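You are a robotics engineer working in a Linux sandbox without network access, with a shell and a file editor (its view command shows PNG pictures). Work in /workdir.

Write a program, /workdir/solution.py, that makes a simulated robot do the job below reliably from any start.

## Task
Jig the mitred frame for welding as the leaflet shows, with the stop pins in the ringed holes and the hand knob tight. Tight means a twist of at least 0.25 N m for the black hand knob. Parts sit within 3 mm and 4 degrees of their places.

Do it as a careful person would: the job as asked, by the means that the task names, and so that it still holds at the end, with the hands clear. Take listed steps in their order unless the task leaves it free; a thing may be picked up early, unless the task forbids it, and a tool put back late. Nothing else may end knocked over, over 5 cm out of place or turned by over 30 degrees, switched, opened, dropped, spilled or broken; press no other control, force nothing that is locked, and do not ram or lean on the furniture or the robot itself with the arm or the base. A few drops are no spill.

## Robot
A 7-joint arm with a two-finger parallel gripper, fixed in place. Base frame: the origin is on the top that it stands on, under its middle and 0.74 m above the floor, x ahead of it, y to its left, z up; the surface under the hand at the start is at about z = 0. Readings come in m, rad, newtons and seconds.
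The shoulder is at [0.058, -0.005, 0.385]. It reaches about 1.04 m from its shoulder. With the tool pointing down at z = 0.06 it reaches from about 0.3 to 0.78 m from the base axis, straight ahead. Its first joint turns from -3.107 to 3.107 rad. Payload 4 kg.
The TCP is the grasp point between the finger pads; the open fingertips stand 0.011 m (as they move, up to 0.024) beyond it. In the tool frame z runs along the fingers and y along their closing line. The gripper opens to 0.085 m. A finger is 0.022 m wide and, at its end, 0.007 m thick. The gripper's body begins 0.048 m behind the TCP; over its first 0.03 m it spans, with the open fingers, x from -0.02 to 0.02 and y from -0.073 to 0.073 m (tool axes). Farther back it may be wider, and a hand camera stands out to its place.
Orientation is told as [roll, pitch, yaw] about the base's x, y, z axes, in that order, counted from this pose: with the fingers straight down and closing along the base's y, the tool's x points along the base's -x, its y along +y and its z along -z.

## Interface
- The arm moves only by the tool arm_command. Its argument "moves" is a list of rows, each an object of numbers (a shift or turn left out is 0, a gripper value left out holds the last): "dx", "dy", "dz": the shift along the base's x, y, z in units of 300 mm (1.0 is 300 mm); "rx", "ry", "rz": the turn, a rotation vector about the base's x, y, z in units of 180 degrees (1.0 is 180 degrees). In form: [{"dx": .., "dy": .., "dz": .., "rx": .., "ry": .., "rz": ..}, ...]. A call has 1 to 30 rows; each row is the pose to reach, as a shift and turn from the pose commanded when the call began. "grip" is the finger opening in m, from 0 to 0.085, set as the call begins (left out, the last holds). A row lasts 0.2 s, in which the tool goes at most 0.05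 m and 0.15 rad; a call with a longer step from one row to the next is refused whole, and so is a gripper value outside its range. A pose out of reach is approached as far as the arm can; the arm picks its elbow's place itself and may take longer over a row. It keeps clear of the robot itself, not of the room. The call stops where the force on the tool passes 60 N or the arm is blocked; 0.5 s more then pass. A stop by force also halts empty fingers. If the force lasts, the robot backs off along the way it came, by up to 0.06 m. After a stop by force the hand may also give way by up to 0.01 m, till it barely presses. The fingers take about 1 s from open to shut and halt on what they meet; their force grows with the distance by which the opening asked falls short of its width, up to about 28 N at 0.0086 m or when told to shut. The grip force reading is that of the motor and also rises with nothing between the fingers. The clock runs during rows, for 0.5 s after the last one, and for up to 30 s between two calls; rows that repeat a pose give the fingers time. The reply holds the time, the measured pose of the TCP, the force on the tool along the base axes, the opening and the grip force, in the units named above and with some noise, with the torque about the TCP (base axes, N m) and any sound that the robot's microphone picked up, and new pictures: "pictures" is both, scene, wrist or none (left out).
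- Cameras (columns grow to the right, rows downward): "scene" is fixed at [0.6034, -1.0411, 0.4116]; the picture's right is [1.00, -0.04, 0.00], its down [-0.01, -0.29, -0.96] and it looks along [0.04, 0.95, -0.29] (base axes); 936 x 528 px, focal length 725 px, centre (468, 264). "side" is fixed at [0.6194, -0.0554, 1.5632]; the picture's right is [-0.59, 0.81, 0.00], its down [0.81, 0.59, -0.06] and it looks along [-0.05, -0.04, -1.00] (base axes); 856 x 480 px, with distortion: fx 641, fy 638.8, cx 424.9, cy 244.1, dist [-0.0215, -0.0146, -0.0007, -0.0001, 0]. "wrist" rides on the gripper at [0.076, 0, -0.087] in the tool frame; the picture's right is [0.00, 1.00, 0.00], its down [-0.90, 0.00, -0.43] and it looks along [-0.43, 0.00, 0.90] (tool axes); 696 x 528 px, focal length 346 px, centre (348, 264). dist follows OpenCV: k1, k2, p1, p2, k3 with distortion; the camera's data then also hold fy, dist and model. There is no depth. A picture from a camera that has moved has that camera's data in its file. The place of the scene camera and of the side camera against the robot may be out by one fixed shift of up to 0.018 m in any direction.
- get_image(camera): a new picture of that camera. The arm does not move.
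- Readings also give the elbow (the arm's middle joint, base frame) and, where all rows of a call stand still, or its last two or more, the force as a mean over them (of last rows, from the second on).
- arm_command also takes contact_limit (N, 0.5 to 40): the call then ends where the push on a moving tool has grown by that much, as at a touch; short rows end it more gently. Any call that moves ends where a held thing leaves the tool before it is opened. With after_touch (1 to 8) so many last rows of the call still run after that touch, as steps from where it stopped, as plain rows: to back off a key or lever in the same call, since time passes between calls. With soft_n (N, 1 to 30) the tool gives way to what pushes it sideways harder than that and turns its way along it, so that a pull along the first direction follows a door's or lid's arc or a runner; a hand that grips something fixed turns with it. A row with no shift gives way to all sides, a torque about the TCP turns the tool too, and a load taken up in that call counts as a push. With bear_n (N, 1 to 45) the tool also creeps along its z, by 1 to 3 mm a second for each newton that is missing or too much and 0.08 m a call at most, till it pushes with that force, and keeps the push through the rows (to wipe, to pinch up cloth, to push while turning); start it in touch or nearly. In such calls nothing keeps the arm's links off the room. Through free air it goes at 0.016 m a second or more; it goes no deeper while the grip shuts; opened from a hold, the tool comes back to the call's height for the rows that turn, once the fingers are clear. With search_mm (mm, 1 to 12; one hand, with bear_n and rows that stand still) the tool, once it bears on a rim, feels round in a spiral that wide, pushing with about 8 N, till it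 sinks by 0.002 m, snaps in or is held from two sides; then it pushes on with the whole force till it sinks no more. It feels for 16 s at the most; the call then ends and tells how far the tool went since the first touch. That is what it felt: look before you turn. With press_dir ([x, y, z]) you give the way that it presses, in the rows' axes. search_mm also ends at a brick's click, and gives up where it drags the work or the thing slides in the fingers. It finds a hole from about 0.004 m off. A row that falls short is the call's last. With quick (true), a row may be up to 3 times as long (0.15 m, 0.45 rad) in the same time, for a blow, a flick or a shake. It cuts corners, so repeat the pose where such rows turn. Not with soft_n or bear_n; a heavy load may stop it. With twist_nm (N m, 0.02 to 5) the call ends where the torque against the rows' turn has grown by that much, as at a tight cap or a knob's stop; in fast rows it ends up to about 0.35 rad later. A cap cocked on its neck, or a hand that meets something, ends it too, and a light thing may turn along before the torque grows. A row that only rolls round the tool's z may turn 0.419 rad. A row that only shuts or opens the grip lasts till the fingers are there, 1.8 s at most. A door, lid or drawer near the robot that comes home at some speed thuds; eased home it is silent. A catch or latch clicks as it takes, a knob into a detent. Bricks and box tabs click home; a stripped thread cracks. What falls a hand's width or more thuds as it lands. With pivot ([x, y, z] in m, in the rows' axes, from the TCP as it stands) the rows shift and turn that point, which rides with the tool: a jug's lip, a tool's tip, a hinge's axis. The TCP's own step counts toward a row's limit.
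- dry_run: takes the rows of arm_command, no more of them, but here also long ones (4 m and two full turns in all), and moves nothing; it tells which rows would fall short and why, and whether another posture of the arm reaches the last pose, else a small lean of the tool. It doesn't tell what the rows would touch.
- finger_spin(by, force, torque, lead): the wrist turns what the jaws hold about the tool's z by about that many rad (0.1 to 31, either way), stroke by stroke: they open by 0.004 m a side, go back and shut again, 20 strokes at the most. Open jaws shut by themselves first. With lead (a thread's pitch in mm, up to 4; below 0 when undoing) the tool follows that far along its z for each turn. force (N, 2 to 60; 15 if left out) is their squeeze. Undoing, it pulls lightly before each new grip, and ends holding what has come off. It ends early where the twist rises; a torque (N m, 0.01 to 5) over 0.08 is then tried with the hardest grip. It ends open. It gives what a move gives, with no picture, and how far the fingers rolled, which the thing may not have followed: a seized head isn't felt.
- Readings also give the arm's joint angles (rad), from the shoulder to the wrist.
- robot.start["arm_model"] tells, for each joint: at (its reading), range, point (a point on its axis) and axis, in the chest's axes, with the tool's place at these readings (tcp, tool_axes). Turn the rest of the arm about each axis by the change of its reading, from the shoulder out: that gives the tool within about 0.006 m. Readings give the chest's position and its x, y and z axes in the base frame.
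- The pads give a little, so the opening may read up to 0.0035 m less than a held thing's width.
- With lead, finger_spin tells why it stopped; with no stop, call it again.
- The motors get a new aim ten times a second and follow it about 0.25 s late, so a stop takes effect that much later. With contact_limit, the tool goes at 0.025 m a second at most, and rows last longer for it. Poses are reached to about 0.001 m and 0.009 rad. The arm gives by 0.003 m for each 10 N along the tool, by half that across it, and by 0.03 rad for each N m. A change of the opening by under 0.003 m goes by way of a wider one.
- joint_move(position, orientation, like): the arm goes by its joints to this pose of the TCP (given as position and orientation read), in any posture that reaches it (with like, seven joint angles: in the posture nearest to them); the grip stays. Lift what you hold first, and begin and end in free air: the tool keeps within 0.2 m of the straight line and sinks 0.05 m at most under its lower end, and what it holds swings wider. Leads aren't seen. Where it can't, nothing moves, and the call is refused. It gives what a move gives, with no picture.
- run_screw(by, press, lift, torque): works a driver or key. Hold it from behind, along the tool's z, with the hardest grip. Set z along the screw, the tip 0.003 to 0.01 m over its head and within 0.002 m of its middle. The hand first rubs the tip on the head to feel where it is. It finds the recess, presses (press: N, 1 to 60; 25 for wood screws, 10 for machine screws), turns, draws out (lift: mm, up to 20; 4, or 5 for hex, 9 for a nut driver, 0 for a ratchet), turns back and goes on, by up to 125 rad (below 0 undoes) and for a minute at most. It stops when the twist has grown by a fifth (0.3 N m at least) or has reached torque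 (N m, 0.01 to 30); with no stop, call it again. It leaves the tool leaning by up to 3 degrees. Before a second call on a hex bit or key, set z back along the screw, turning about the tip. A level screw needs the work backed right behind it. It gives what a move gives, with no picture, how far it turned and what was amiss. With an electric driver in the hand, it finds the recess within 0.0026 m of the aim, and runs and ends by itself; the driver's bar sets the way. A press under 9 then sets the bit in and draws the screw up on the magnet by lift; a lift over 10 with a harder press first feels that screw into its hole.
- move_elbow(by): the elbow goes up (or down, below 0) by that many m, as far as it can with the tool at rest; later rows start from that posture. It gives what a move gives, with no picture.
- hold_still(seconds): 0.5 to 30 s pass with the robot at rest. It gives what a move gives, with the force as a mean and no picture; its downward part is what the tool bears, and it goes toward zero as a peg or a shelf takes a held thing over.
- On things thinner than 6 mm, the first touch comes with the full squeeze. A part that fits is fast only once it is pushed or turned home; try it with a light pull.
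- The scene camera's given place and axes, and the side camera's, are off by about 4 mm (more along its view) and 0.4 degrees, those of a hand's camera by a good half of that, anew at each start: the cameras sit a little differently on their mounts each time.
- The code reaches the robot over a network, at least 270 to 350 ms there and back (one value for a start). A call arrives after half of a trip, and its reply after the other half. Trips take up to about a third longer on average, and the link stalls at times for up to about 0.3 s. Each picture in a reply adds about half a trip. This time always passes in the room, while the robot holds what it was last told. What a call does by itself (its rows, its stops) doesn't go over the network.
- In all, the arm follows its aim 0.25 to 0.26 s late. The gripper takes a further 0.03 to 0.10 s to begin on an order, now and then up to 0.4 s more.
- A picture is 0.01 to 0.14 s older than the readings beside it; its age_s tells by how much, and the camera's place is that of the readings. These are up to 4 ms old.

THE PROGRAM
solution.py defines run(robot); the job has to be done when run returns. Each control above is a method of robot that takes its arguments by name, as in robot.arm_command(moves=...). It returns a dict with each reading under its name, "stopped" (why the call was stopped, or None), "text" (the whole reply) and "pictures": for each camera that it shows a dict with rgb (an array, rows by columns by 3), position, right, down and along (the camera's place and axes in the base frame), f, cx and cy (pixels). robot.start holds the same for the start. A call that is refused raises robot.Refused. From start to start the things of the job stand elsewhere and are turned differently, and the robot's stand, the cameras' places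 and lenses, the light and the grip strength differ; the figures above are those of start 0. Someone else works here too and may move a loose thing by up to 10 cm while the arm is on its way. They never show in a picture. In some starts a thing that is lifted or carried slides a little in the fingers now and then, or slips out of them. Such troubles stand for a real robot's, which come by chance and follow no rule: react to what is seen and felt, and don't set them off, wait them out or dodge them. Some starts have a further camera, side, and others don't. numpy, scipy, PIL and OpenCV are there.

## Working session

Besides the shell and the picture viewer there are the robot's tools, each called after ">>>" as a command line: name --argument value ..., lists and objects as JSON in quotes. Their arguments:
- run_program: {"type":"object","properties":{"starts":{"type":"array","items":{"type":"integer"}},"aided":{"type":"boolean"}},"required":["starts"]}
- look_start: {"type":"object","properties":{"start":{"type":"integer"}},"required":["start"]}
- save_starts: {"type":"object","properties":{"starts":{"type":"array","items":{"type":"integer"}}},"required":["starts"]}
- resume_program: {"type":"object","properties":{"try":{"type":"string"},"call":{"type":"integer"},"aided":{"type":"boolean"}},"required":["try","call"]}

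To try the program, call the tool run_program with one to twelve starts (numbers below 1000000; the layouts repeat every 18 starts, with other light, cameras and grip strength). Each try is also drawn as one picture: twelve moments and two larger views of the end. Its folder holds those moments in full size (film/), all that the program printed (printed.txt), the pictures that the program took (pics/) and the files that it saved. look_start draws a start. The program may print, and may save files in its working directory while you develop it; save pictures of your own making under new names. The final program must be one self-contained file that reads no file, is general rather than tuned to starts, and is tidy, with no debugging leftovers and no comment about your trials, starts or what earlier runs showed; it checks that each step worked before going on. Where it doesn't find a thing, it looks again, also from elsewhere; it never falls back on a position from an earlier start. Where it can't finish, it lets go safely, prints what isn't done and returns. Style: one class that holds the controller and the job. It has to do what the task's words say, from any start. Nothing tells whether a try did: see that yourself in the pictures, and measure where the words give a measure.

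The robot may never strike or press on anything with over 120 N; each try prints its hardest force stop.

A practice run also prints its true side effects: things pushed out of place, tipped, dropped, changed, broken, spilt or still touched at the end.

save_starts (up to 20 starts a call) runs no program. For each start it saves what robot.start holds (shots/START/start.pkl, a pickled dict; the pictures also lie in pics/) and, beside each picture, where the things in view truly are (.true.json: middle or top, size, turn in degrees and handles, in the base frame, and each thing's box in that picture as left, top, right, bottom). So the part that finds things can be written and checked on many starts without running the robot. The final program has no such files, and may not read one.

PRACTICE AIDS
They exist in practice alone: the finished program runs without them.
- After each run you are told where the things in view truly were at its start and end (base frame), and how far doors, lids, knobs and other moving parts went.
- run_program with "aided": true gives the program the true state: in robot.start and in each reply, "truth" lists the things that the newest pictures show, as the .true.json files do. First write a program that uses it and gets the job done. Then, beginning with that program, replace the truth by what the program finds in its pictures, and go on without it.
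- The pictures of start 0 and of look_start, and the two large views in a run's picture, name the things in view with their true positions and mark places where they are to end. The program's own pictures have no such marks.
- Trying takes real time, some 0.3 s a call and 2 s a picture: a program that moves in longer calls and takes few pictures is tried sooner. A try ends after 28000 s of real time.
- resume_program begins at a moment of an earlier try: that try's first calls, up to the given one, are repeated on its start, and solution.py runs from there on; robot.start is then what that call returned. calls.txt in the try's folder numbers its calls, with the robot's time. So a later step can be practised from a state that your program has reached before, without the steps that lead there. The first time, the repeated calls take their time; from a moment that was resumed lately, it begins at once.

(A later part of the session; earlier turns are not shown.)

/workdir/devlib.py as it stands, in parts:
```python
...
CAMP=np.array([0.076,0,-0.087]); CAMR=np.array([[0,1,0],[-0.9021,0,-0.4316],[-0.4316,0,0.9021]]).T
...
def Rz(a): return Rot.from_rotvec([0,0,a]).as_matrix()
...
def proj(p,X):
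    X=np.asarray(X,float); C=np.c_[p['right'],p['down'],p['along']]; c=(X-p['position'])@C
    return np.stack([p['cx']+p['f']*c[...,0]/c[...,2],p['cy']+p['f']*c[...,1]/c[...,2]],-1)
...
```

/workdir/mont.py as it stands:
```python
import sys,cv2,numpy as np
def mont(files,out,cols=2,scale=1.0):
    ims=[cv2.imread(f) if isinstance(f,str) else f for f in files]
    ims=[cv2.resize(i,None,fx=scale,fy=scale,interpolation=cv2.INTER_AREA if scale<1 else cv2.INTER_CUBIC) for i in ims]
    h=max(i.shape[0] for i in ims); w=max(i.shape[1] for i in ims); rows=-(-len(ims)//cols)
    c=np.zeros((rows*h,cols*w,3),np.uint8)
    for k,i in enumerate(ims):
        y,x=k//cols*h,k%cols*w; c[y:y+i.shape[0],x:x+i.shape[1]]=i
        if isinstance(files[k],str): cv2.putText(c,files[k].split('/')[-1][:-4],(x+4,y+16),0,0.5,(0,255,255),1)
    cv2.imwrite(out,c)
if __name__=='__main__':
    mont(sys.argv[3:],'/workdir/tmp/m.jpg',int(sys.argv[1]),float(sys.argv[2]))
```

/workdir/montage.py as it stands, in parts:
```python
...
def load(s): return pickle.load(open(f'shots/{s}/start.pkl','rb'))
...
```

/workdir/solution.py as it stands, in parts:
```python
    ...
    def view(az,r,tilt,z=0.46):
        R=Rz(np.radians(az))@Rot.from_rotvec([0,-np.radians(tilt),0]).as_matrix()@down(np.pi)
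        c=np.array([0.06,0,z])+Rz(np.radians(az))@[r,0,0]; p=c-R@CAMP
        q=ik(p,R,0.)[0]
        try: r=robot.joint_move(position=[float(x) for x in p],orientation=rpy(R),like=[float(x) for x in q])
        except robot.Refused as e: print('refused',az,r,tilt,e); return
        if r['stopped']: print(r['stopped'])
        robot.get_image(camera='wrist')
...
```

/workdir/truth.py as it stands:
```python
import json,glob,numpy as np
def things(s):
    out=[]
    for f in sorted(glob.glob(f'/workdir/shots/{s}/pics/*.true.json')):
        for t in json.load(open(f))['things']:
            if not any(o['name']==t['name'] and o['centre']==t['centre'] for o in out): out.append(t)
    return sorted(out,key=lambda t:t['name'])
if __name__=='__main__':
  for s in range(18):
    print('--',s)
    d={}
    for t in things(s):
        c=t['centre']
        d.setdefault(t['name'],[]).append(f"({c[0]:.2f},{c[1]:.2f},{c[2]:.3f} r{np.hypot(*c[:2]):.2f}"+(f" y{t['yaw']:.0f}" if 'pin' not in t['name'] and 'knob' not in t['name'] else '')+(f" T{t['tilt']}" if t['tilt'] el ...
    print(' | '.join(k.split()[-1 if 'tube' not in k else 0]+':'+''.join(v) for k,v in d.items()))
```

View /workdir/tmp/m.jpg

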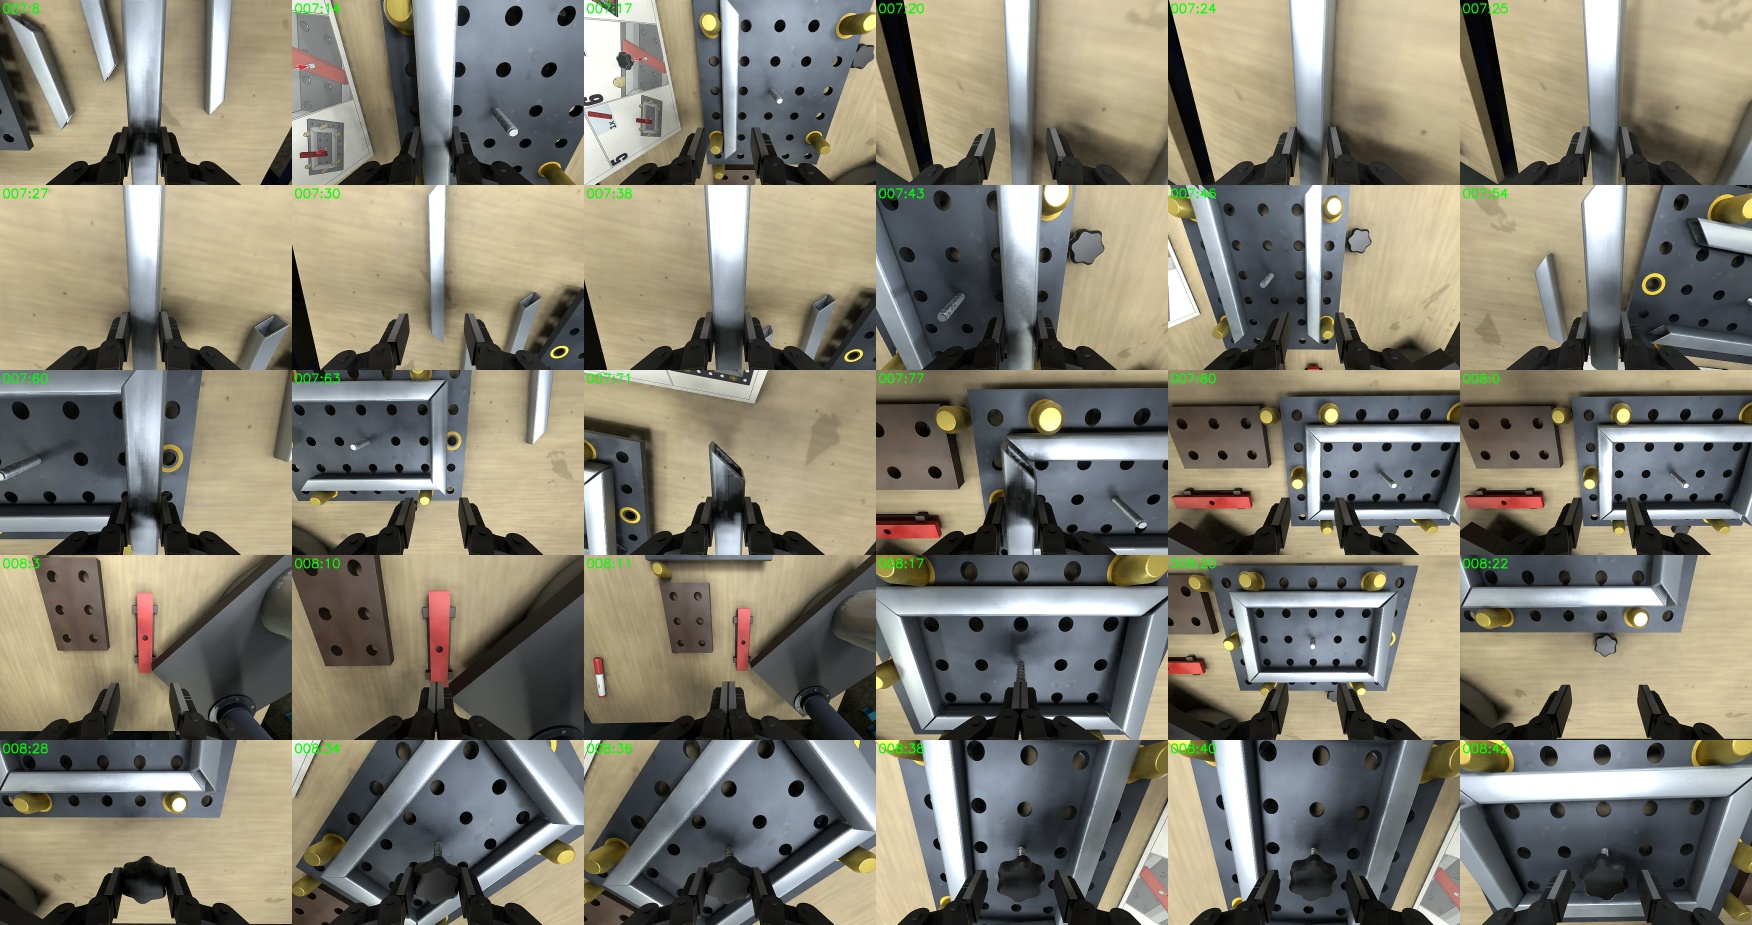

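```bash
cd /workdir; cat > tmp/c3.py <<'E'
import sys; sys.path.insert(0,'/workdir')
from devlib import *
from mont import mont
ims=[]
for run,i in (('007',46),('007',63),('008',10),('008',3)):
    L=pickle.load(open(f'runs/{run}_start1/log.pkl','rb'))
    im=L[i][2]['pictures']['wrist']['rgb'][:400,:,::-1]; ims.append((255*(im/255.)**0.75).astype(np.uint8))
mont(ims,'tmp/m.jpg',2,1.3)
E
python3 tmp/c3.py
```

```text
(no output)
```

View /workdir/tmp/m.jpg

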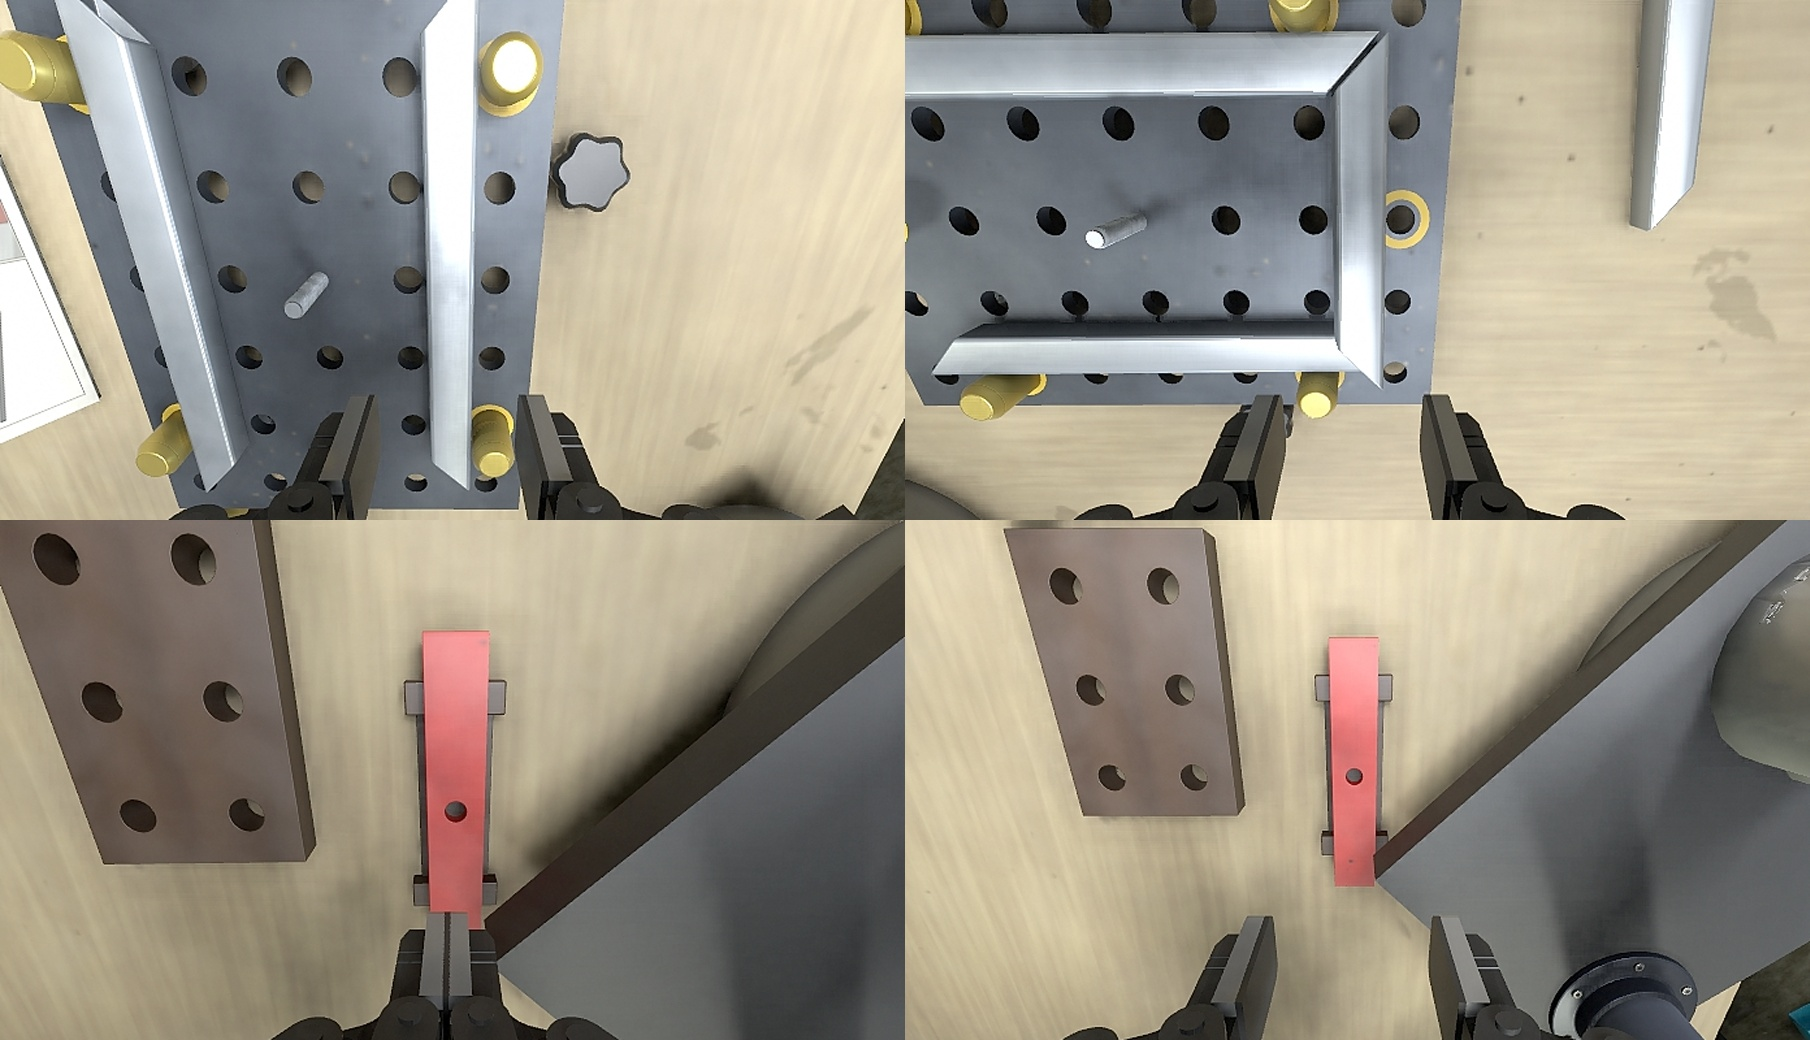

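```bash
cd /workdir; cat > tmp/c4.py <<'E'
import sys; sys.path.insert(0,'/workdir')
from devlib import *
np.set_printoptions(suppress=True,linewidth=200,precision=2)
from truth import things
def rzp(a): return Rz(np.radians(a))
for s in range(18,27):
    L=pickle.load(open(f'runs/010_start{s}/log.pkl','rb'))
    T=things(s-18); b=[t for t in T if 'bridge' in t['name']][0]; yaw=-45 if b['yaw']>-70 else -90
    pc=np.array(b['centre'])+rzp(yaw)@[0.35,0.075,0]
    st={}; tabs=[]
    for n,k,r in L:
        if n!='get_image': continue
        p=r['pictures']['wrist']; im=cv2.GaussianBlur(p['rgb'].astype(np.float32),(0,0),0.7)+6
        l=np.log(im); u=l[...,0]-l[...,1]; v=l[...,2]-l[...,1]
        m=(u>0.0)&(u<0.4)&(v<-0.1)&(v>-0.6)&(im[...,1]>70)
        t=np.array([np.median(u[m]),np.median(v[m]),np.median(l[...,1][m])]); tabs.append(t)
        F=np.dstack([u,v,l[...,1]])-t
        def add(name,X):
            uv=proj(p,X).round().astype(int); ok=(uv[:,0]>0)&(uv[:,0]<696)&(uv[:,1]>0)&(uv[:,1]<290)
            st.setdefault(name,[]).append(F[uv[ok,1],uv[ok,0]])
        g=np.random.default_rng(0).uniform(-1,1,(200,3))
        for th in T:
            nm=th['name'].split()[-1]
            if nm in('leaflet','pen') or th['tilt']: continue
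            h=np.array(th['size'])/2*0.6
            if nm=='pin': h=np.array([.006,.006,.01])
            add(nm,(g*h)@rzp(th['yaw']).T+th['centre']+[0,0,0.01*(nm=='pin')])
        add('plate',(g*[.16,.11,0])@rzp(yaw).T+[pc[0],pc[1],0.042])
        add('rack',(g*[.04,.03,0]+[-0.29,0.065,0])@rzp(yaw).T+[pc[0],pc[1],0.022])
    tabs=np.array(tabs); print(s,'table',tabs.mean(0),tabs.std(0))
    for k,v in st.items():
        v=np.concatenate(v)
        if len(v): print('   ',k.ljust(7),*[np.percentile(v[:,i],[10,50,90]) for i in range(3)])
E
python3 tmp/c4.py
```

```text
18 table [ 0.15 -0.31  4.96] [0.01 0.01 0.15]
    knob    [-0.11 -0.1  -0.09] [0.22 0.25 0.26] [-0.81 -0.35 -0.32]
    tube    [-0.15 -0.14 -0.1 ] [0.19 0.28 0.3 ] [-0.23  0.2   0.62]
    bridge  [0.46 0.51 0.56] [0.23 0.24 0.25] [-0.37 -0.23 -0.17]
    pin     [-0.1   0.01  0.11] [-0.76 -0.45 -0.23] [-0.55  0.17  0.67]
    plate   [-0.17 -0.16 -0.1 ] [0.24 0.31 0.33] [-0.91 -0.5  -0.03]
    rack    [-0.03  0.01  0.07] [0.1  0.16 0.22] [-0.57 -0.31 -0.03]
19 table [ 0.15 -0.31  4.85] [0.01 0.01 0.11]
    knob    [-0.12 -0.1  -0.09] [0.24 0.26 0.27] [-0.89 -0.35 -0.13]
    tube    [-0.15 -0.14 -0.11] [0.23 0.28 0.3 ] [-0.11  0.22  0.57]
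    bridge  [0.44 0.49 0.54] [0.23 0.24 0.25] [-0.35 -0.19 -0.13]
    pin     [-0.01  0.03  0.11] [-0.75 -0.51 -0.37] [-0.61 -0.23  0.42]
    plate   [-0.17 -0.16 -0.07] [0.19 0.32 0.33] [-0.96 -0.54 -0.  ]
    rack    [-0.04  0.01  0.06] [0.11 0.16 0.22] [-0.57 -0.33 -0.06]
20 table [ 0.07 -0.19  4.9 ] [0.   0.01 0.14]
    knob    [-0.12 -0.11 -0.1 ] [0.24 0.25 0.26] [-0.86 -0.31 -0.15]
    tube    [-0.15 -0.14 -0.08] [0.18 0.27 0.28] [-0.1   0.17  0.5 ]
    bridge  [0.45 0.5  0.54] [0.24 0.25 0.26] [-0.33 -0.22 -0.15]
    pin     [-0.02  0.02  0.09] [-0.62 -0.44 -0.29] [-0.55  0.04  0.54]
    plate   [-0.17 -0.16 -0.09] [0.24 0.32 0.34] [-0.96 -0.52 -0.01]
    rack    [-0.04 -0.    0.05] [0.1  0.16 0.22] [-0.58 -0.32 -0.06]
21 table [ 0.12 -0.28  4.94] [0.01 0.01 0.09]
    knob    [-0.11 -0.09 -0.01] [0.05 0.21 0.25] [-1.7  -1.11 -0.73]
    tube    [-0.15 -0.14 -0.13] [0.27 0.28 0.29] [-0.11  0.2   0.52]
    bridge  [0.61 0.64 0.69] [0.21 0.23 0.24] [-0.55 -0.48 -0.41]
    pin     [-0.03  0.05  0.09] [-0.64 -0.55 -0.34] [-0.62 -0.37  0.43]
    plate   [-0.17 -0.16 -0.05] [0.19 0.32 0.34] [-0.84 -0.43 -0.12]
    rack    [-0.04  0.02  0.07] [0.09 0.13 0.23] [-0.63 -0.35 -0.08]
22 table [ 0.13 -0.3   4.84] [0.   0.01 0.09]
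    knob    [-0.12 -0.11 -0.1 ] [0.23 0.27 0.27] [-0.79 -0.3  -0.27]
    tube    [-0.15 -0.14 -0.12] [0.27 0.29 0.3 ] [0.2  0.63 0.71]
    bridge  [0.55 0.58 0.6 ] [0.19 0.22 0.24] [-0.4  -0.36 -0.33]
    pin     [-0.02  0.05  0.1 ] [-0.67 -0.55 -0.34] [-0.65 -0.34  0.41]
    plate   [-0.17 -0.16 -0.08] [0.18 0.32 0.34] [-0.89 -0.32 -0.03]
    rack    [0.01 0.04 0.09] [0.06 0.1  0.16] [-0.77 -0.6  -0.26]
23 table [ 0.15 -0.3   5.09] [0.01 0.02 0.13]
    knob    [-0.09 -0.09 -0.03] [0.14 0.19 0.2 ] [-1.46 -0.48 -0.44]
    tube    [-0.15 -0.14 -0.13] [0.25 0.27 0.29] [-0.08  0.26  0.42]
    bridge  [0.68 0.76 0.78] [0.18 0.21 0.22] [-0.8  -0.61 -0.48]
    pin     [-0.    0.05  0.1 ] [-0.68 -0.54 -0.38] [-0.79 -0.31  0.32]
    plate   [-0.16 -0.15 -0.08] [0.11 0.3  0.32] [-1.1  -0.38 -0.05]
    rack    [-0.02  0.01  0.06] [0.06 0.18 0.22] [-0.85 -0.44 -0.14]
24 table [ 0.11 -0.27  4.89] [0.01 0.01 0.11]
    knob    [-0.15 -0.1  -0.09] [0.23 0.25 0.32] [-0.64 -0.53 -0.1 ]
    tube    [-0.15 -0.14 -0.1 ] [0.24 0.27 0.29] [-0.25  0.12  0.56]
    bridge  [0.6  0.66 0.71] [0.22 0.24 0.26] [-0.55 -0.46 -0.38]
    pin     [-0.01  0.06  0.12] [-0.78 -0.58 -0.32] [-0.72 -0.4   0.46]
    plate   [-0.17 -0.16 -0.07] [0.19 0.32 0.34] [-0.93 -0.35 -0.02]
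    rack    [-0.04  0.03  0.08] [0.07 0.12 0.24] [-0.68 -0.4  -0.03]
25 table [ 0.11 -0.3   5.  ] [0.01 0.02 0.12]
    tube    [-0.14 -0.13 -0.12] [0.26 0.28 0.31] [0.   0.31 0.54]
    pin     [-0.13  0.04  0.11] [-0.72 -0.53  0.06] [-0.62 -0.18  0.56]
    plate   [-0.16 -0.15 -0.08] [0.11 0.3  0.32] [-1.11 -0.27  0.02]
    rack    [-0.04  0.    0.05] [0.11 0.17 0.22] [-0.44 -0.21  0.01]
26 table [ 0.13 -0.32  4.78] [0.01 0.01 0.08]
    knob    [-0.13 -0.1   0.02] [-0.07  0.2   0.26] [-1.51 -1.   -0.81]
    tube    [-0.15 -0.14 -0.13] [0.27 0.29 0.31] [0.15 0.58 0.73]
    bridge  [0.49 0.66 1.01] [0.17 0.21 0.24] [-0.81 -0.55 -0.36]
    pin     [-0.03  0.06  0.09] [-0.67 -0.57 -0.17] [-0.64 -0.41  0.29]
    plate   [-0.17 -0.16 -0.11] [0.21 0.31 0.32] [-0.91 -0.48 -0.09]
    rack    [0.01 0.05 0.09] [0.08 0.13 0.17] [-0.74 -0.61 -0.53]
```

```bash
mkdir -p /workdir/src; cd /workdir; cat > src/a_geometry.py <<'E'
"""Jig a mitred frame for welding: six stop pins, four tubes, the clamp bridge and the hand knob.

Everything is found with the wrist camera by fitting the outlines of the known parts. Poses are
4 x 4 matrices in the base frame, lengths are in metres. A solid is (pose, half sizes, corner radius).
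"""
from itertools import product
from types import SimpleNamespace

import cv2
import numpy as np
from scipy.ndimage import binary_fill_holes, map_coordinates
from scipy.spatial.transform import Rotation

X, Y, Z = np.eye(3)


# ---------------------------------------------------------------- geometry

def frame(axes=np.eye(3), origin=(0, 0, 0)):
    pose = np.eye(4)
    pose[:3, :3], pose[:3, 3] = axes, origin
    return pose


def shift(x=0.0, y=0.0, z=0.0):
    return frame(origin=(x, y, z))


def turn(vector):
    return frame(cv2.Rodrigues(np.asarray(vector, float))[0])


def inverse(pose):
    return frame(pose[:3, :3].T, -pose[:3, :3].T @ pose[:3, 3])


def apply(pose, points):
    return points @ pose[:3, :3].T + pose[:3, 3]


def unit(vector):
    return vector / (np.linalg.norm(vector, axis=-1, keepdims=True) + 1e-12)


def difference(start, end):
    """The shift and the rotation vector, in base axes, that take one pose to the other."""
    return np.r_[end[:3, 3] - start[:3, 3], Rotation.from_matrix(end[:3, :3] @ start[:3, :3].T).as_rotvec()]


def moved(pose, step):
    """The pose after a shift and a turn about its own origin, both in base axes."""
    return frame(turn(step[3:])[:3, :3] @ pose[:3, :3], pose[:3, 3] + step[:3])


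def tilt_between(a, b):
    """The shortest rotation vector that takes direction a to direction b."""
    axis = np.cross(a, b)
    return unit(axis) * np.arctan2(np.linalg.norm(axis), a @ b)


def heading(vector):
    return np.arctan2(vector[1], vector[0])


def box(low, high, round_=False):
    half = np.abs(np.subtract(high, low)) / 2
    return shift(*np.add(low, high) / 2), half, half[0] if round_ else 0.0


def post(radius, low, high, x=0.0, y=0.0):
    return box((x - radius, y - radius, low), (x + radius, y + radius, high), True)


def placed(pose, solids):
    return [(pose @ own, half, radius) for own, half, radius in solids]


def skin(solids, spacing):
    """Points all over the surfaces of the solids."""
    points = []
    for pose, half, radius in solids:
        ticks = [np.linspace(-h, h, int(np.ceil(2 * h / spacing)) + 1) for h in half]
        grid = np.stack(np.meshgrid(*ticks), -1).reshape(-1, 3)
        grid = grid[np.isclose(np.abs(grid), half).any(1)]
        if radius:
            grid[:, :2] *= radius / np.maximum(np.hypot(grid[:, :1], grid[:, 1:2]), radius)
        points.append(apply(pose, grid))
    return np.vstack(points)


def distance(points, solids):
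    """The signed distance from each point to the nearest of the solids."""
    nearest = np.full(points.shape[:-1], np.inf)
    for pose, half, radius in solids:
        x, y, z = np.moveaxis(np.abs(apply(inverse(pose), points)) - half + (radius, radius, 0), -1, 0)
        side = np.hypot(np.maximum(x, 0), np.maximum(y, 0)) + np.minimum(np.maximum(x, y), 0) - radius
        gap = np.hypot(np.maximum(side, 0), np.maximum(z, 0)) + np.minimum(np.maximum(side, z), 0)
        nearest = np.minimum(nearest, gap)
    return nearest


def blocked(eye, points, solids):
    """Which points are hidden from the eye by one of the solids."""
    hidden = np.zeros(len(points), bool)
    for pose, half, _ in solids:
        start = apply(inverse(pose), eye)
        ray = apply(inverse(pose), points) - start + 1e-12
        a, b = (-half - start) / ray, (half - start) / ray
        enter, leave = np.minimum(a, b).max(1), np.maximum(a, b).min(1)
        hidden |= (enter < leave) & (enter < 0.995) & (leave > 0)
    return hidden


def lathe(*profile):
    """The corner points of a convex body of revolution, from (radius, height) pairs."""
    angles = np.linspace(0, 2 * np.pi, 32, endpoint=False)
    return np.array([(r * np.cos(a), r * np.sin(a), z) for r, z in profile for a in angles])


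def block(x, y, z):
    return np.array(list(product((-x, x), (-y, y), (-z, z))))


def mitred(length):
    """The corner points of a square tube with rounded edges; its long side faces +y."""
    section = [(y * (0.0105 + 0.002 * np.cos(a)), z * (0.0105 + 0.002 * np.sin(a)))
               for y in (-1, 1) for z in (-1, 1) for a in np.linspace(0, np.pi / 2, 3)]
    return np.array([(end * (length / 2 - 0.0125 + y), y, z) for y, z in section for end in (-1, 1)])


# ---------------------------------------------------------------- the robot and the parts

SHOULDER = np.array([0.06, 0.0, 0.385])
UPPER_ARM, FOREARM, WRIST_TO_TCP = 0.4212, 0.3144, 0.3095
DOWN = np.diag([-1.0, 1.0, -1.0, 1.0])
STAND = [box((-0.095, -0.127, 0.065), (0.118, 0.218, 0.101)), post(0.12, 0.0, 0.065),
         post(0.05, 0.1, 0.44, x=0.06), post(0.045, 0.1, 0.115, -0.055, 0.173), post(0.027, 0.1, 1.0, -0.055, 0.173)]


def fingertip(opening):
    """How far the fingertips stand beyond the TCP."""
    return float(np.interp(opening, (0.025, 0.05, 0.07, 0.085), (0.024, 0.0212, 0.0165, 0.011)))


def finger_solids(opening):
    tip, inner = fingertip(opening), opening / 2
    steps = ((0.011, 0.007, tip - 0.005, tip), (0.011, 0.0135, tip - 0.037, tip - 0.005),
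             (0.0195, 0.024, tip - 0.045, tip - 0.037), (0.02, 0.034, -0.05, tip - 0.045))
    return [box((-x, side * inner, back), (x, side * (inner + thick), front))
            for x, thick, back, front in steps for side in (-1, 1)]


PALM = [box((-0.02, -0.073, -0.078), (0.02, 0.073, -0.048))]
HAND_BODY = [box((-0.038, -0.063, -0.1), (0.038, 0.063, -0.078)), post(0.046, -0.33, -0.1),
             box((-0.056, -0.019, -0.119), (-0.033, 0.019, -0.079)), box((0.035, -0.022, -0.118), (0.1, 0.022, -0.08)),
             box((0.035, -0.046, -0.162), (0.077, 0.046, -0.14))]

PLATE_TOP = 0.042
RINGED_HOLES = [(-0.1, 0.1), (0.1, 0.1), (0.15, 0.0), (-0.15, 0.0), (-0.1, -0.1), (0.1, -0.1)]
LEAFLET_FACE = shift(0, -0.02, 0.1325) @ turn(X * np.radians(60))


def model(colour, hulls, solids, count=1):
    """A kind of thing: its colour, the convex pieces that make its outline, and its solids."""
    return SimpleNamespace(colour=colour, hulls=hulls, solids=solids, count=count, skin=skin(solids, 0.006))


MODELS = {
    'plate': model('grey', [block(0.175, 0.125, 0.006) - Z * 0.006],
                   [box((-0.175, -0.125, -0.0125), (0.175, 0.125, 0)), post(0.004, 0, 0.049)]
                   + [post(0.016, -PLATE_TOP, 0, x, y) for x in (-0.15, 0.15) for y in (-0.1, 0.1)]),
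    'rack': model('brown', [block(0.08, 0.0525, 0.011)], [box((-0.08, -0.0525, -0.011), (0.08, 0.0525, 0.011))]),
    'leaflet': model('pale', [apply(LEAFLET_FACE, block(0.21, 0.152, 0))],
                     placed(LEAFLET_FACE, [box((-0.212, -0.155, -0.12), (0.212, 0.155, 0.002))])),
    'pin': model('brass', [lathe((0.0125, -0.01), (0.0125, 0.025), (0.0095, 0.03)),
                           lathe((0.0068, -0.03), (0.0078, -0.029), (0.0078, -0.01))],
                 [post(0.0125, -0.01, 0.03), post(0.0078, -0.03, -0.01)], 6),
    'long': model('grey', [mitred(0.273)], [box((-0.124, -0.0125, -0.0125), (0.124, 0.0125, 0.0125)),
                                            box((-0.135, 0.004, -0.0125), (0.135, 0.0125, 0.0125))], 2),
    'short': model('grey', [mitred(0.173)], [box((-0.074, -0.0125, -0.0125), (0.074, 0.0125, 0.0125)),
                                             box((-0.085, 0.004, -0.0125), (0.085, 0.0125, 0.0125))], 2),
    'bridge': model('red', [block(0.084, 0.015, 0.005)], [box((-0.084, -0.015, -0.005), (0.084, 0.015, 0.005))]),
    'knob': model('grey', [lathe((0.02, 0.001), (0.02, 0.011), (0.018, 0.014)), lathe((0.01, -0.014), (0.01, 0.001))],
                  [post(0.0215, 0, 0.014), post(0.01, -0.014, 0)]),
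}

E
cat > src/b_vision.py <<'E'

# ---------------------------------------------------------------- vision

def log_colours(rgb):
    """Log red/green, log blue/green and log green: the first two don't change with shade."""
    red, green, blue = np.moveaxis(np.log(cv2.GaussianBlur(rgb.astype(np.float32), (0, 0), 0.7) + 6), -1, 0)
    return red - green, blue - green, green


def table_tint(pictures):
    """The commonest tint among the well lit pixels, which is that of the table."""
    redness, blueness, light = np.concatenate([np.reshape(log_colours(rgb[::4, ::4]), (3, -1)) for rgb in pictures], 1)
    tints = np.c_[redness, blueness][light > np.log(70)]
    counts, reds, blues = np.histogram2d(*tints.T, bins=50, range=((-0.4, 0.6), (-0.8, 0.2)))
    i, j = np.unravel_index(np.argmax(cv2.blur(counts, (3, 3))), counts.shape)
    return np.median(tints[np.hypot(*(tints - (reds[i], blues[j])).T) < 0.08], 0)


def colour_maps(rgb, tint):
    """One map for each colour of thing, high where a pixel has that colour."""
    redness, blueness, light = log_colours(rgb)
    glare = (rgb[..., 1] > 244) & (blueness < -0.08) & (blueness < tint[1] + 0.15)
    redness, blueness = redness - tint[0], blueness - tint[1]
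    table = (np.hypot(redness, blueness) < 0.07) & (light > np.log(40))
    level = np.median(light[table]) if table.sum() > 2000 else np.log(160)
    grey = (blueness > 0.12) & (redness < -0.045)
    brass = ((blueness < -0.16) | glare) & (redness < 0.28) & (light > np.log(22))
    brass |= binary_fill_holes(brass) & (light > np.log(225))
    return {'table': table, 'grey': grey, 'brass': brass, 'red': (redness > 0.3) & (blueness > 0) & (light > np.log(20)),
            'brown': (blueness > 0.055) & (np.abs(redness - 0.05) < 0.12) & (light > level - 1.5),
            'pale': grey & (light > level - 0.35), 'ring': (blueness < 0.13) & (light > level - 0.7),
            'bright': (2 * light).astype(np.float16)}


def project(view, points):
    """Pixel places and depths of points; those behind the camera land far outside the picture."""
    local = apply(inverse(view.eye), points)
    depth = local[..., 2:]
    return np.where(depth > 0.01, view.centre + view.f * local[..., :2] / np.maximum(depth, 0.01), -1e5), depth[..., 0]


def sample(image, pixels):
    """The nearest pixels' values, and 0 outside the picture."""
    u, v = np.moveaxis(np.rint(pixels).astype(int), -1, 0)
    inside = (u >= 0) & (u < image.shape[1]) & (v >= 0) & (v < image.shape[0])
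    return image[np.where(inside, v, 0), np.where(inside, u, 0)] * inside


def covered(view, solids, grow=2):
    """The pixels that the solids cover."""
    mask = np.zeros(view.rgb.shape[:2], np.uint8)
    for solid in solids:
        pixels, depth = project(view, skin([solid], max(solid[1].max() / 4, 0.008)))
        if (depth > 0.01).sum() > 2:
            cv2.fillConvexPoly(mask, cv2.convexHull(np.rint(pixels[depth > 0.01]).astype(np.int32)), 1)
    return cv2.dilate(mask, np.ones((2 * grow + 1, 2 * grow + 1), np.uint8)) > 0


def votes(view, colour, lookalikes, screens):
    """+1 where a pixel has the colour, -1 where it hasn't, and 0 where it can't tell."""
    coloured = view.maps[colour]
    unsure = ~view.clear | covered(view, lookalikes) | (covered(view, screens) & ~coloured)
    return np.where(unsure, 0, np.where(coloured, 1, -1)).astype(np.int8)


def evidence(views, ballots, points):
    """The mean vote, from -1 to 1, of the views that can tell about each point."""
    cast = np.array([sample(ballot, project(view, points)[0]) for view, ballot in zip(views, ballots)])
    return cast.sum(0) / np.maximum(np.abs(cast).sum(0), 1)


def footprints(views, ballots, size, heights, centre, radius, cell=0.003):
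    """Yield level poses, best first, at which a prism of that size and span of heights fits the votes."""
    ticks = np.arange(-radius, radius, cell)
    grid = np.stack(np.meshgrid(centre[0] + ticks, centre[1] + ticks, indexing='ij'), -1).astype(np.float32)
    found = np.min([evidence(views, ballots, np.insert(grid, 2, z, -1)) for z in heights], 0)
    half = np.array(size) / 2
    stride = max(1, int(half[1] / cell / 4) + 1)
    seeds = np.argwhere(cv2.blur(found, (2 * stride + 1,) * 2)[::stride, ::stride] > 0.3) * stride
    along, across = np.linspace(-1, 1, 4 + int(half[0] / half[1])), np.linspace(-1, 1, 4)
    inside = np.array(list(product(along, across))) * (half - 0.004)
    around = np.array([(a, s) for a in along for s in (-1, 1)] + [(s, a) for a in 2 * list(across) for s in (-1, 1)])
    around = np.where(np.abs(around) == 1, around * (half + 0.008), around * half)
    yaws = np.linspace(0, np.pi, 1 if size[0] == size[1] else int(half[0] / 0.0025), endpoint=False)
    scores = np.zeros((len(seeds), len(yaws)))
    for i, yaw in enumerate(yaws):
        axes = turn(Z * yaw)[:2, :2].T / cell
        scores[:, i] = (sample(found.T, seeds[:, None] + inside @ axes).mean(1)
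                        - 0.7 * np.maximum(sample(found.T, seeds[:, None] + around @ axes), 0).mean(1))
    places = grid[seeds[:, 0], seeds[:, 1]]
    while scores.size and scores.max() > 0.35:
        seed, i = np.unravel_index(scores.argmax(), scores.shape)
        pose = shift(*places[seed]) @ turn(Z * yaws[i])
        scores[(np.abs((places - places[seed]) @ pose[:2, :2]) < half + 0.005).all(1)] = 0
        yield pose


def outline(view, hulls, pose, spacing=3.0):
    """Points along the outline of a thing in the picture, and the outward pixel normals there."""
    shapes = []
    for hull in hulls:
        corners = apply(pose, hull)
        pixels, depth = project(view, corners)
        if depth.min() < 0.011:
            return np.zeros((0, 3)), np.zeros((0, 2))
        order = cv2.convexHull(pixels.astype(np.float32), returnPoints=False)[:, 0]
        order = np.r_[order, order[0]]
        sides = np.diff(pixels[order], axis=0)
        shapes.append((corners[order], pixels[order][:-1], np.hypot(*sides.T), unit(sides[:, ::-1] * (1, -1))))
    points, normals = [], []
    for shape in shapes:
        corners, _, lengths, outward = shape
        run = np.r_[0, np.cumsum(lengths)]
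        at = np.arange(spacing / 2, run[-1], max(spacing, run[-1] / 400))
        side = np.searchsorted(run, at) - 1
        here = corners[side] + ((at - run[side]) / lengths[side])[:, None] * (corners[side + 1] - corners[side])
        free = np.ones(len(at), bool)
        for other in shapes:
            if other is not shape:
                free &= ((project(view, here)[0][:, None] - other[1]) * other[3]).sum(-1).max(1) > 1.5
        points.append(here[free])
        normals.append(outward[side][free])
    return np.vstack(points), np.vstack(normals)


def edges(view, hulls, colour, pose, reach, screens):
    """Seek the real edge across the expected outline.

    Gives the visible outline points, the direction in space in which each shows a shift, how far
    off the edge was found (nan where none was), the size of a pixel there, and the visible share.
    """
    points, normals = outline(view, hulls, pose)
    pixels, depth = project(view, points)
    seen = sample(view.clear, pixels - 4 * normals) & sample(view.clear, pixels + 4 * normals)
    seen[seen] = ~blocked(view.eye[:3, 3], points[seen], screens)
    points, normals, pixels, grain = points[seen], normals[seen], pixels[seen], depth[seen] / view.f
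    if not seen.any():
        return points, points, grain, grain, 0.0

    def profile(image, offsets):
        places = pixels[:, None] + offsets[..., None] * normals[:, None]
        return map_coordinates(image, (places[..., 1], places[..., 0]), np.float32, order=1, mode='nearest')

    span = max(2.5, reach / np.median(grain))
    offsets = np.arange(-span - 2.5, span + 2.75, 0.5)
    level = profile(view.maps[colour].astype(np.float32), offsets[None])
    drop = (level[:, :-10] + level[:, 2:-8] - level[:, 8:-2] - level[:, 10:]) / 2
    best = np.argmax(drop * (1 - 0.35 * np.abs(offsets[5:-5]) / span), 1)
    found = drop[np.arange(len(best)), best] > 0.5
    offset = offsets[5:-5][best]
    near = np.arange(-2.5, 2.6, 0.5)
    for _ in range(2):
        colours = np.stack([profile(view.rgb[..., c], offset[:, None] + near) for c in range(3)], -1)
        slope = np.sum(np.diff(colours, axis=1) ** 2, -1) + 1e-6
        offset = offset + slope @ (near[1:] - 0.25) / slope.sum(1)
    lean = np.sum(normals * (pixels - view.centre), 1) / view.f
    directions = np.c_[normals, -lean] @ view.eye[:3, :3].T
    return points, directions, np.where(found, offset * grain, np.nan), grain, seen.mean()


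def robust_step(rows, misses, grain, reach, spread, so_far):
    """The least squares step for edge misses, blind to outliers and held by a prior of that spread."""
    found = np.isfinite(misses)
    rows, misses, noise = rows[found], misses[found], 1.5 * grain[found]
    width, step = np.maximum(reach / 3, 0.7 * grain[found]), np.zeros(len(spread))
    for _ in range(4):
        weighted = rows.T / (noise ** 2 * (1 + ((misses - rows @ step) / width) ** 2) ** 2)
        step = np.linalg.solve(weighted @ rows + np.diag(spread ** -2.0), weighted @ misses - so_far / spread ** 2)
    return step


def fit(views, hulls, colour, pose, spread, reach=0.006, screens=(), axes=np.eye(3)):
    """Fit a thing's outline to the pictures; spread is the prior on its shift and turn along the axes.

    Gives the pose, the share of the visible outline that lies on edges, and how many views' worth was visible.
    """
    total, spread = np.zeros(6), np.array(spread, float)
    for within in np.geomspace(reach, 0.0015, 5):
        found = [edges(view, hulls, colour, pose, within, screens) for view in views]
        points, directions, misses, grain = (np.concatenate([one[i] for one in found]) for i in range(4))
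        rows = np.c_[directions @ axes, np.cross(points - pose[:3, 3], directions) @ axes]
        step = robust_step(rows, misses, grain, within, spread, total)
        total += step
        pose = moved(pose, np.r_[axes @ step[:3], axes @ step[3:]])
    on_edge = np.abs(np.nan_to_num(misses, nan=1.0) - rows @ step) < np.maximum(1.5 * grain, 0.0015)
    return pose, on_edge.sum() / max(len(on_edge), 1), sum(one[4] for one in found)

E
cat > dv.py <<'E'
import sys,pickle,time,glob,numpy as np
sys.path.insert(0,'/workdir')
from mont import mont
np.set_printoptions(suppress=True,linewidth=200,precision=2)
def load(parts='ab'):
    g={}
    for f in sorted(glob.glob('/workdir/src/*.py')):
        if f.split('/')[-1][0] in parts: exec(compile(open(f).read(),f,'exec'),g)
    return g
E
cat > tmp/v1.py <<'E'
import sys; sys.path.insert(0,'/workdir')
from dv import *
globals().update(load())
from truth import things
from devlib import CAMR,CAMP
def survey(s):
    L=pickle.load(open(f'runs/010_start{s}/log.pkl','rb')); V=[]
    for n,k,r in L:
        if 'position' in r: prev=r
        if n=='get_image':
            p=r['pictures']['wrist']; eye=frame(np.c_[p['right'],p['down'],p['along']],p['position'])
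            V.append(SimpleNamespace(rgb=p['rgb'],eye=eye,hand=eye@inverse(frame(CAMR,CAMP)),f=p['f'],centre=np.array([p['cx'],p['cy']]),opening=0.0))
    tint=table_tint([v.rgb for v in V])
    for v in V: v.maps=colour_maps(v.rgb,tint); v.clear=~covered(v,placed(v.hand,finger_solids(v.opening)+PALM),5)
    return V
def draw(v,items,im=None,k=1):
    im=cv2.resize(v.rgb[...,::-1].copy(),None,fx=k,fy=k,interpolation=cv2.INTER_CUBIC) if im is None else im
    for hulls,pose,c in items:
        for u in project(v,outline(v,hulls,pose,2./k)[0])[0]:
            u=np.rint((u+0.5)*k-0.5).astype(int)
            if 0<=u[0]<im.shape[1] and 0<=u[1]<im.shape[0]: im[u[1],u[0]]=c
    return im
def classes(v):
    im=v.rgb[...,::-1]//3
    for k,c in (('brown',(40,80,140)),('grey',(160,90,90)),('pale',(255,255,255)),('brass',(0,255,255)),('red',(0,0,255))): im[v.maps[k]]=c
    im[~v.clear]=im[~v.clear]//2+(0,60,0); return im.astype(np.uint8)
if __name__=='__main__':
    V=survey(18); W=survey(25)
    mont([classes(v) for v in (V[1],V[3],V[5],V[6],W[1],W[2])],'tmp/m.jpg',3,0.9)
E
python3 tmp/v1.py
```

```text
(no output)
```

View /workdir/tmp/m.jpg

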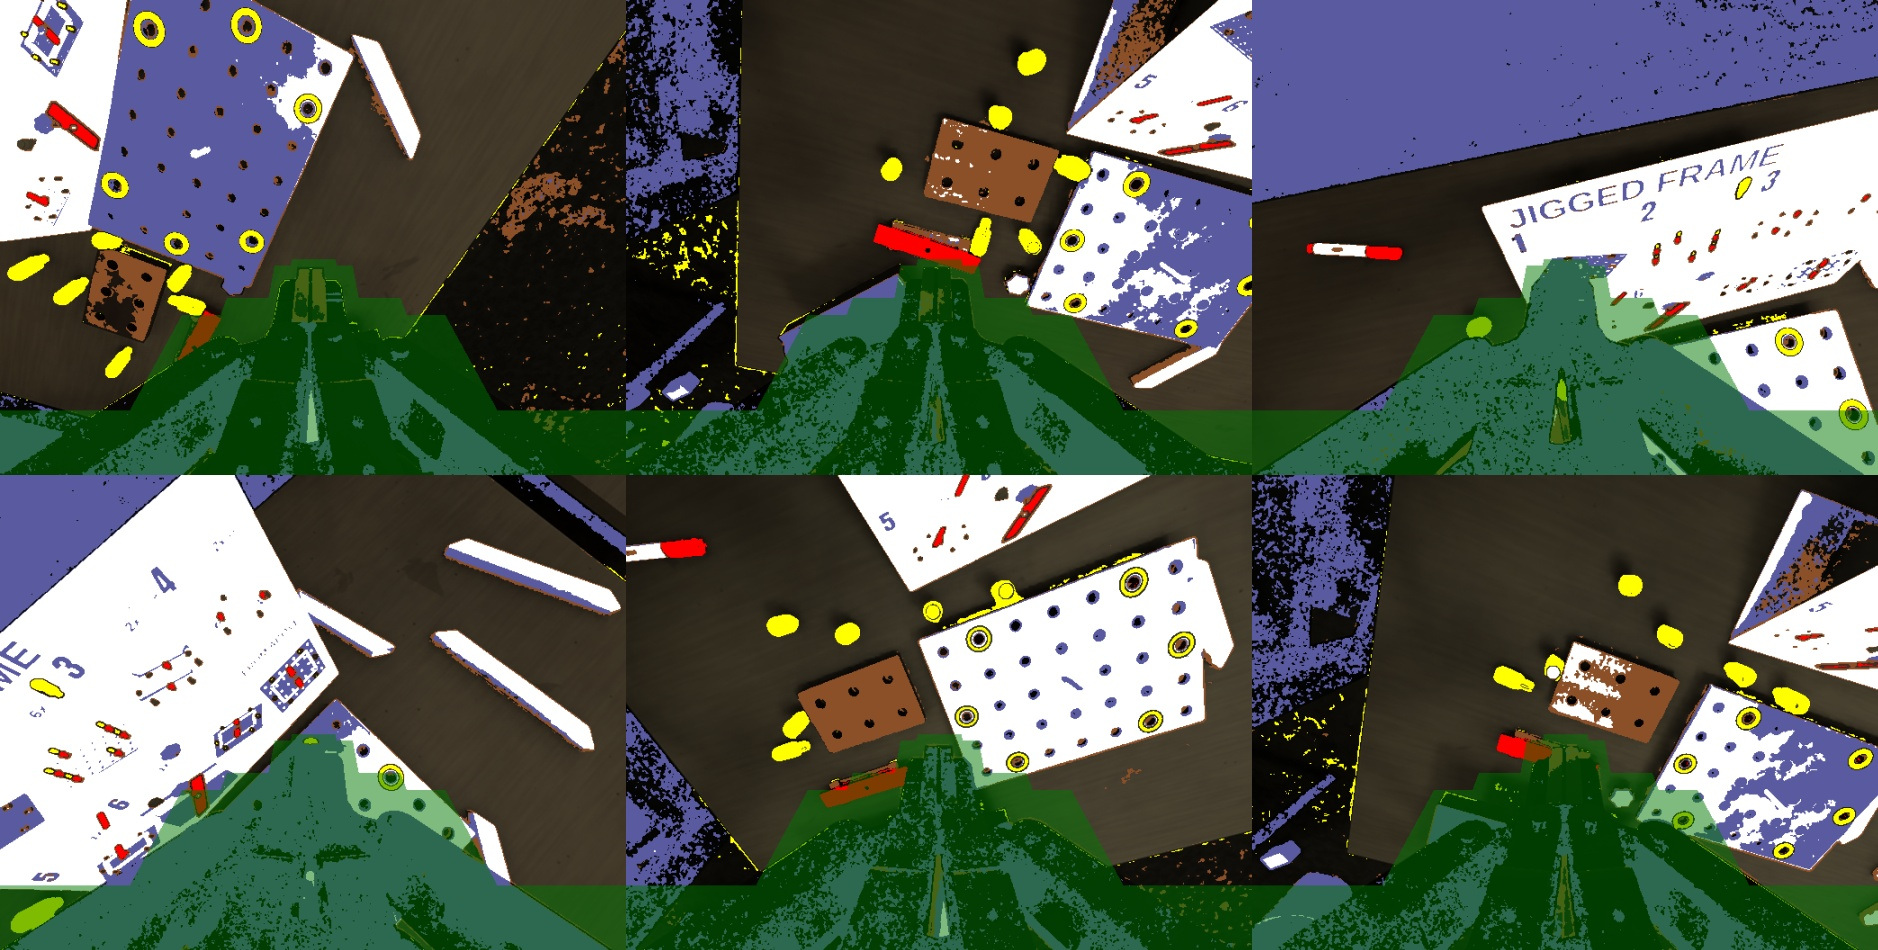

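```bash
cd /workdir; python3 - <<'E'
import re
s=open('src/a_geometry.py').read()
a=s.index('def finger_solids'); b=s.index('PLATE_TOP =')
s=s[:a]+'''def finger_solids(opening):
    """The pads and the links that carry them, in the tool frame."""
    tip, face = fingertip(opening), opening / 2
    inner, outer = np.array([face + 0.0073, tip - 0.0435]), np.array([face + 0.0253, tip - 0.051])
    knee = np.array([0.0553, -0.0636]) + np.array([0.0087, -0.0239]) * opening / 0.085
    solids = [box((-0.011, face, tip - 0.005), (0.011, face + 0.007, tip)),
              box((-0.011, face, tip - 0.038), (0.011, face + 0.0135, tip - 0.005))]
    for start, end, wide in ((inner, outer, 0.0135), (inner, (0.0127, -0.077), 0.0195),
                             (outer, knee, 0.0135), (knee, (0.0306, -0.0836), 0.0135)):
        link = shift(0, *start) @ turn(X * heading(end - start))
        solids += placed(link, [box((-wide, -0.006, -0.007), (wide, np.hypot(*(end - start)) + 0.006, 0.007))])
    return solids + placed(turn(Z * np.pi), solids) + [box((-0.02, -0.037, -0.078), (0.02, 0.037, -0.06))]


HAND_BODY = [box((-0.038, -0.045, -0.1), (0.038, 0.045, -0.078)), post(0.046, -0.33, -0.1),
             box((-0.056, -0.019, -0.119), (-0.033, 0.019, -0.079)), box((0.035, -0.022, -0.118), (0.1, 0.022, -0.08)),
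             box((0.035, -0.046, -0.162), (0.077, 0.046, -0.14))]

'''+s[b:]
open('src/a_geometry.py','w').write(s)
E
sed -i 's/finger_solids(v.opening)+PALM/finger_solids(v.opening)/' tmp/v1.py
cat > tmp/v2.py <<'E'
from v1 import *
ims=[]
for run,i in (('007',46),('007',20),('008',10),('008',3),('007',38),('008',38)):
    L=pickle.load(open(f'runs/{run}_start1/log.pkl','rb')); r=L[i][2]; p=r['pictures']['wrist']
    v=SimpleNamespace(rgb=p['rgb'],eye=frame(CAMR,CAMP),f=p['f'],centre=np.array([p['cx'],p['cy']]))
    m=covered(v,finger_solids(r['width']),0); im=(255*(p['rgb'][...,::-1]/255.)**0.5).astype(np.uint8)
    cv2.drawContours(im,cv2.findContours(m.astype(np.uint8),cv2.RETR_LIST,cv2.CHAIN_APPROX_NONE)[0],-1,(0,255,0),1); ims.append(im[250:]); print(r['width'])
mont(ims,'tmp/m.jpg',2,1.2)
E
PYTHONPATH=tmp python3 tmp/v2.py
```

```text
Traceback (most recent call last):
  File "/workdir/tmp/v2.py", line 1, in <module>
    from v1 import *
  File "/workdir/tmp/v1.py", line 2, in <module>
    from dv import *
  File "/workdir/dv.py", line 3, in <module>
    from mont import mont
  File "/workdir/mont.py", line 1, in <module>
    import sys,cv2,numpy as np
ModuleNotFoundError: No module named 'cv2'
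```

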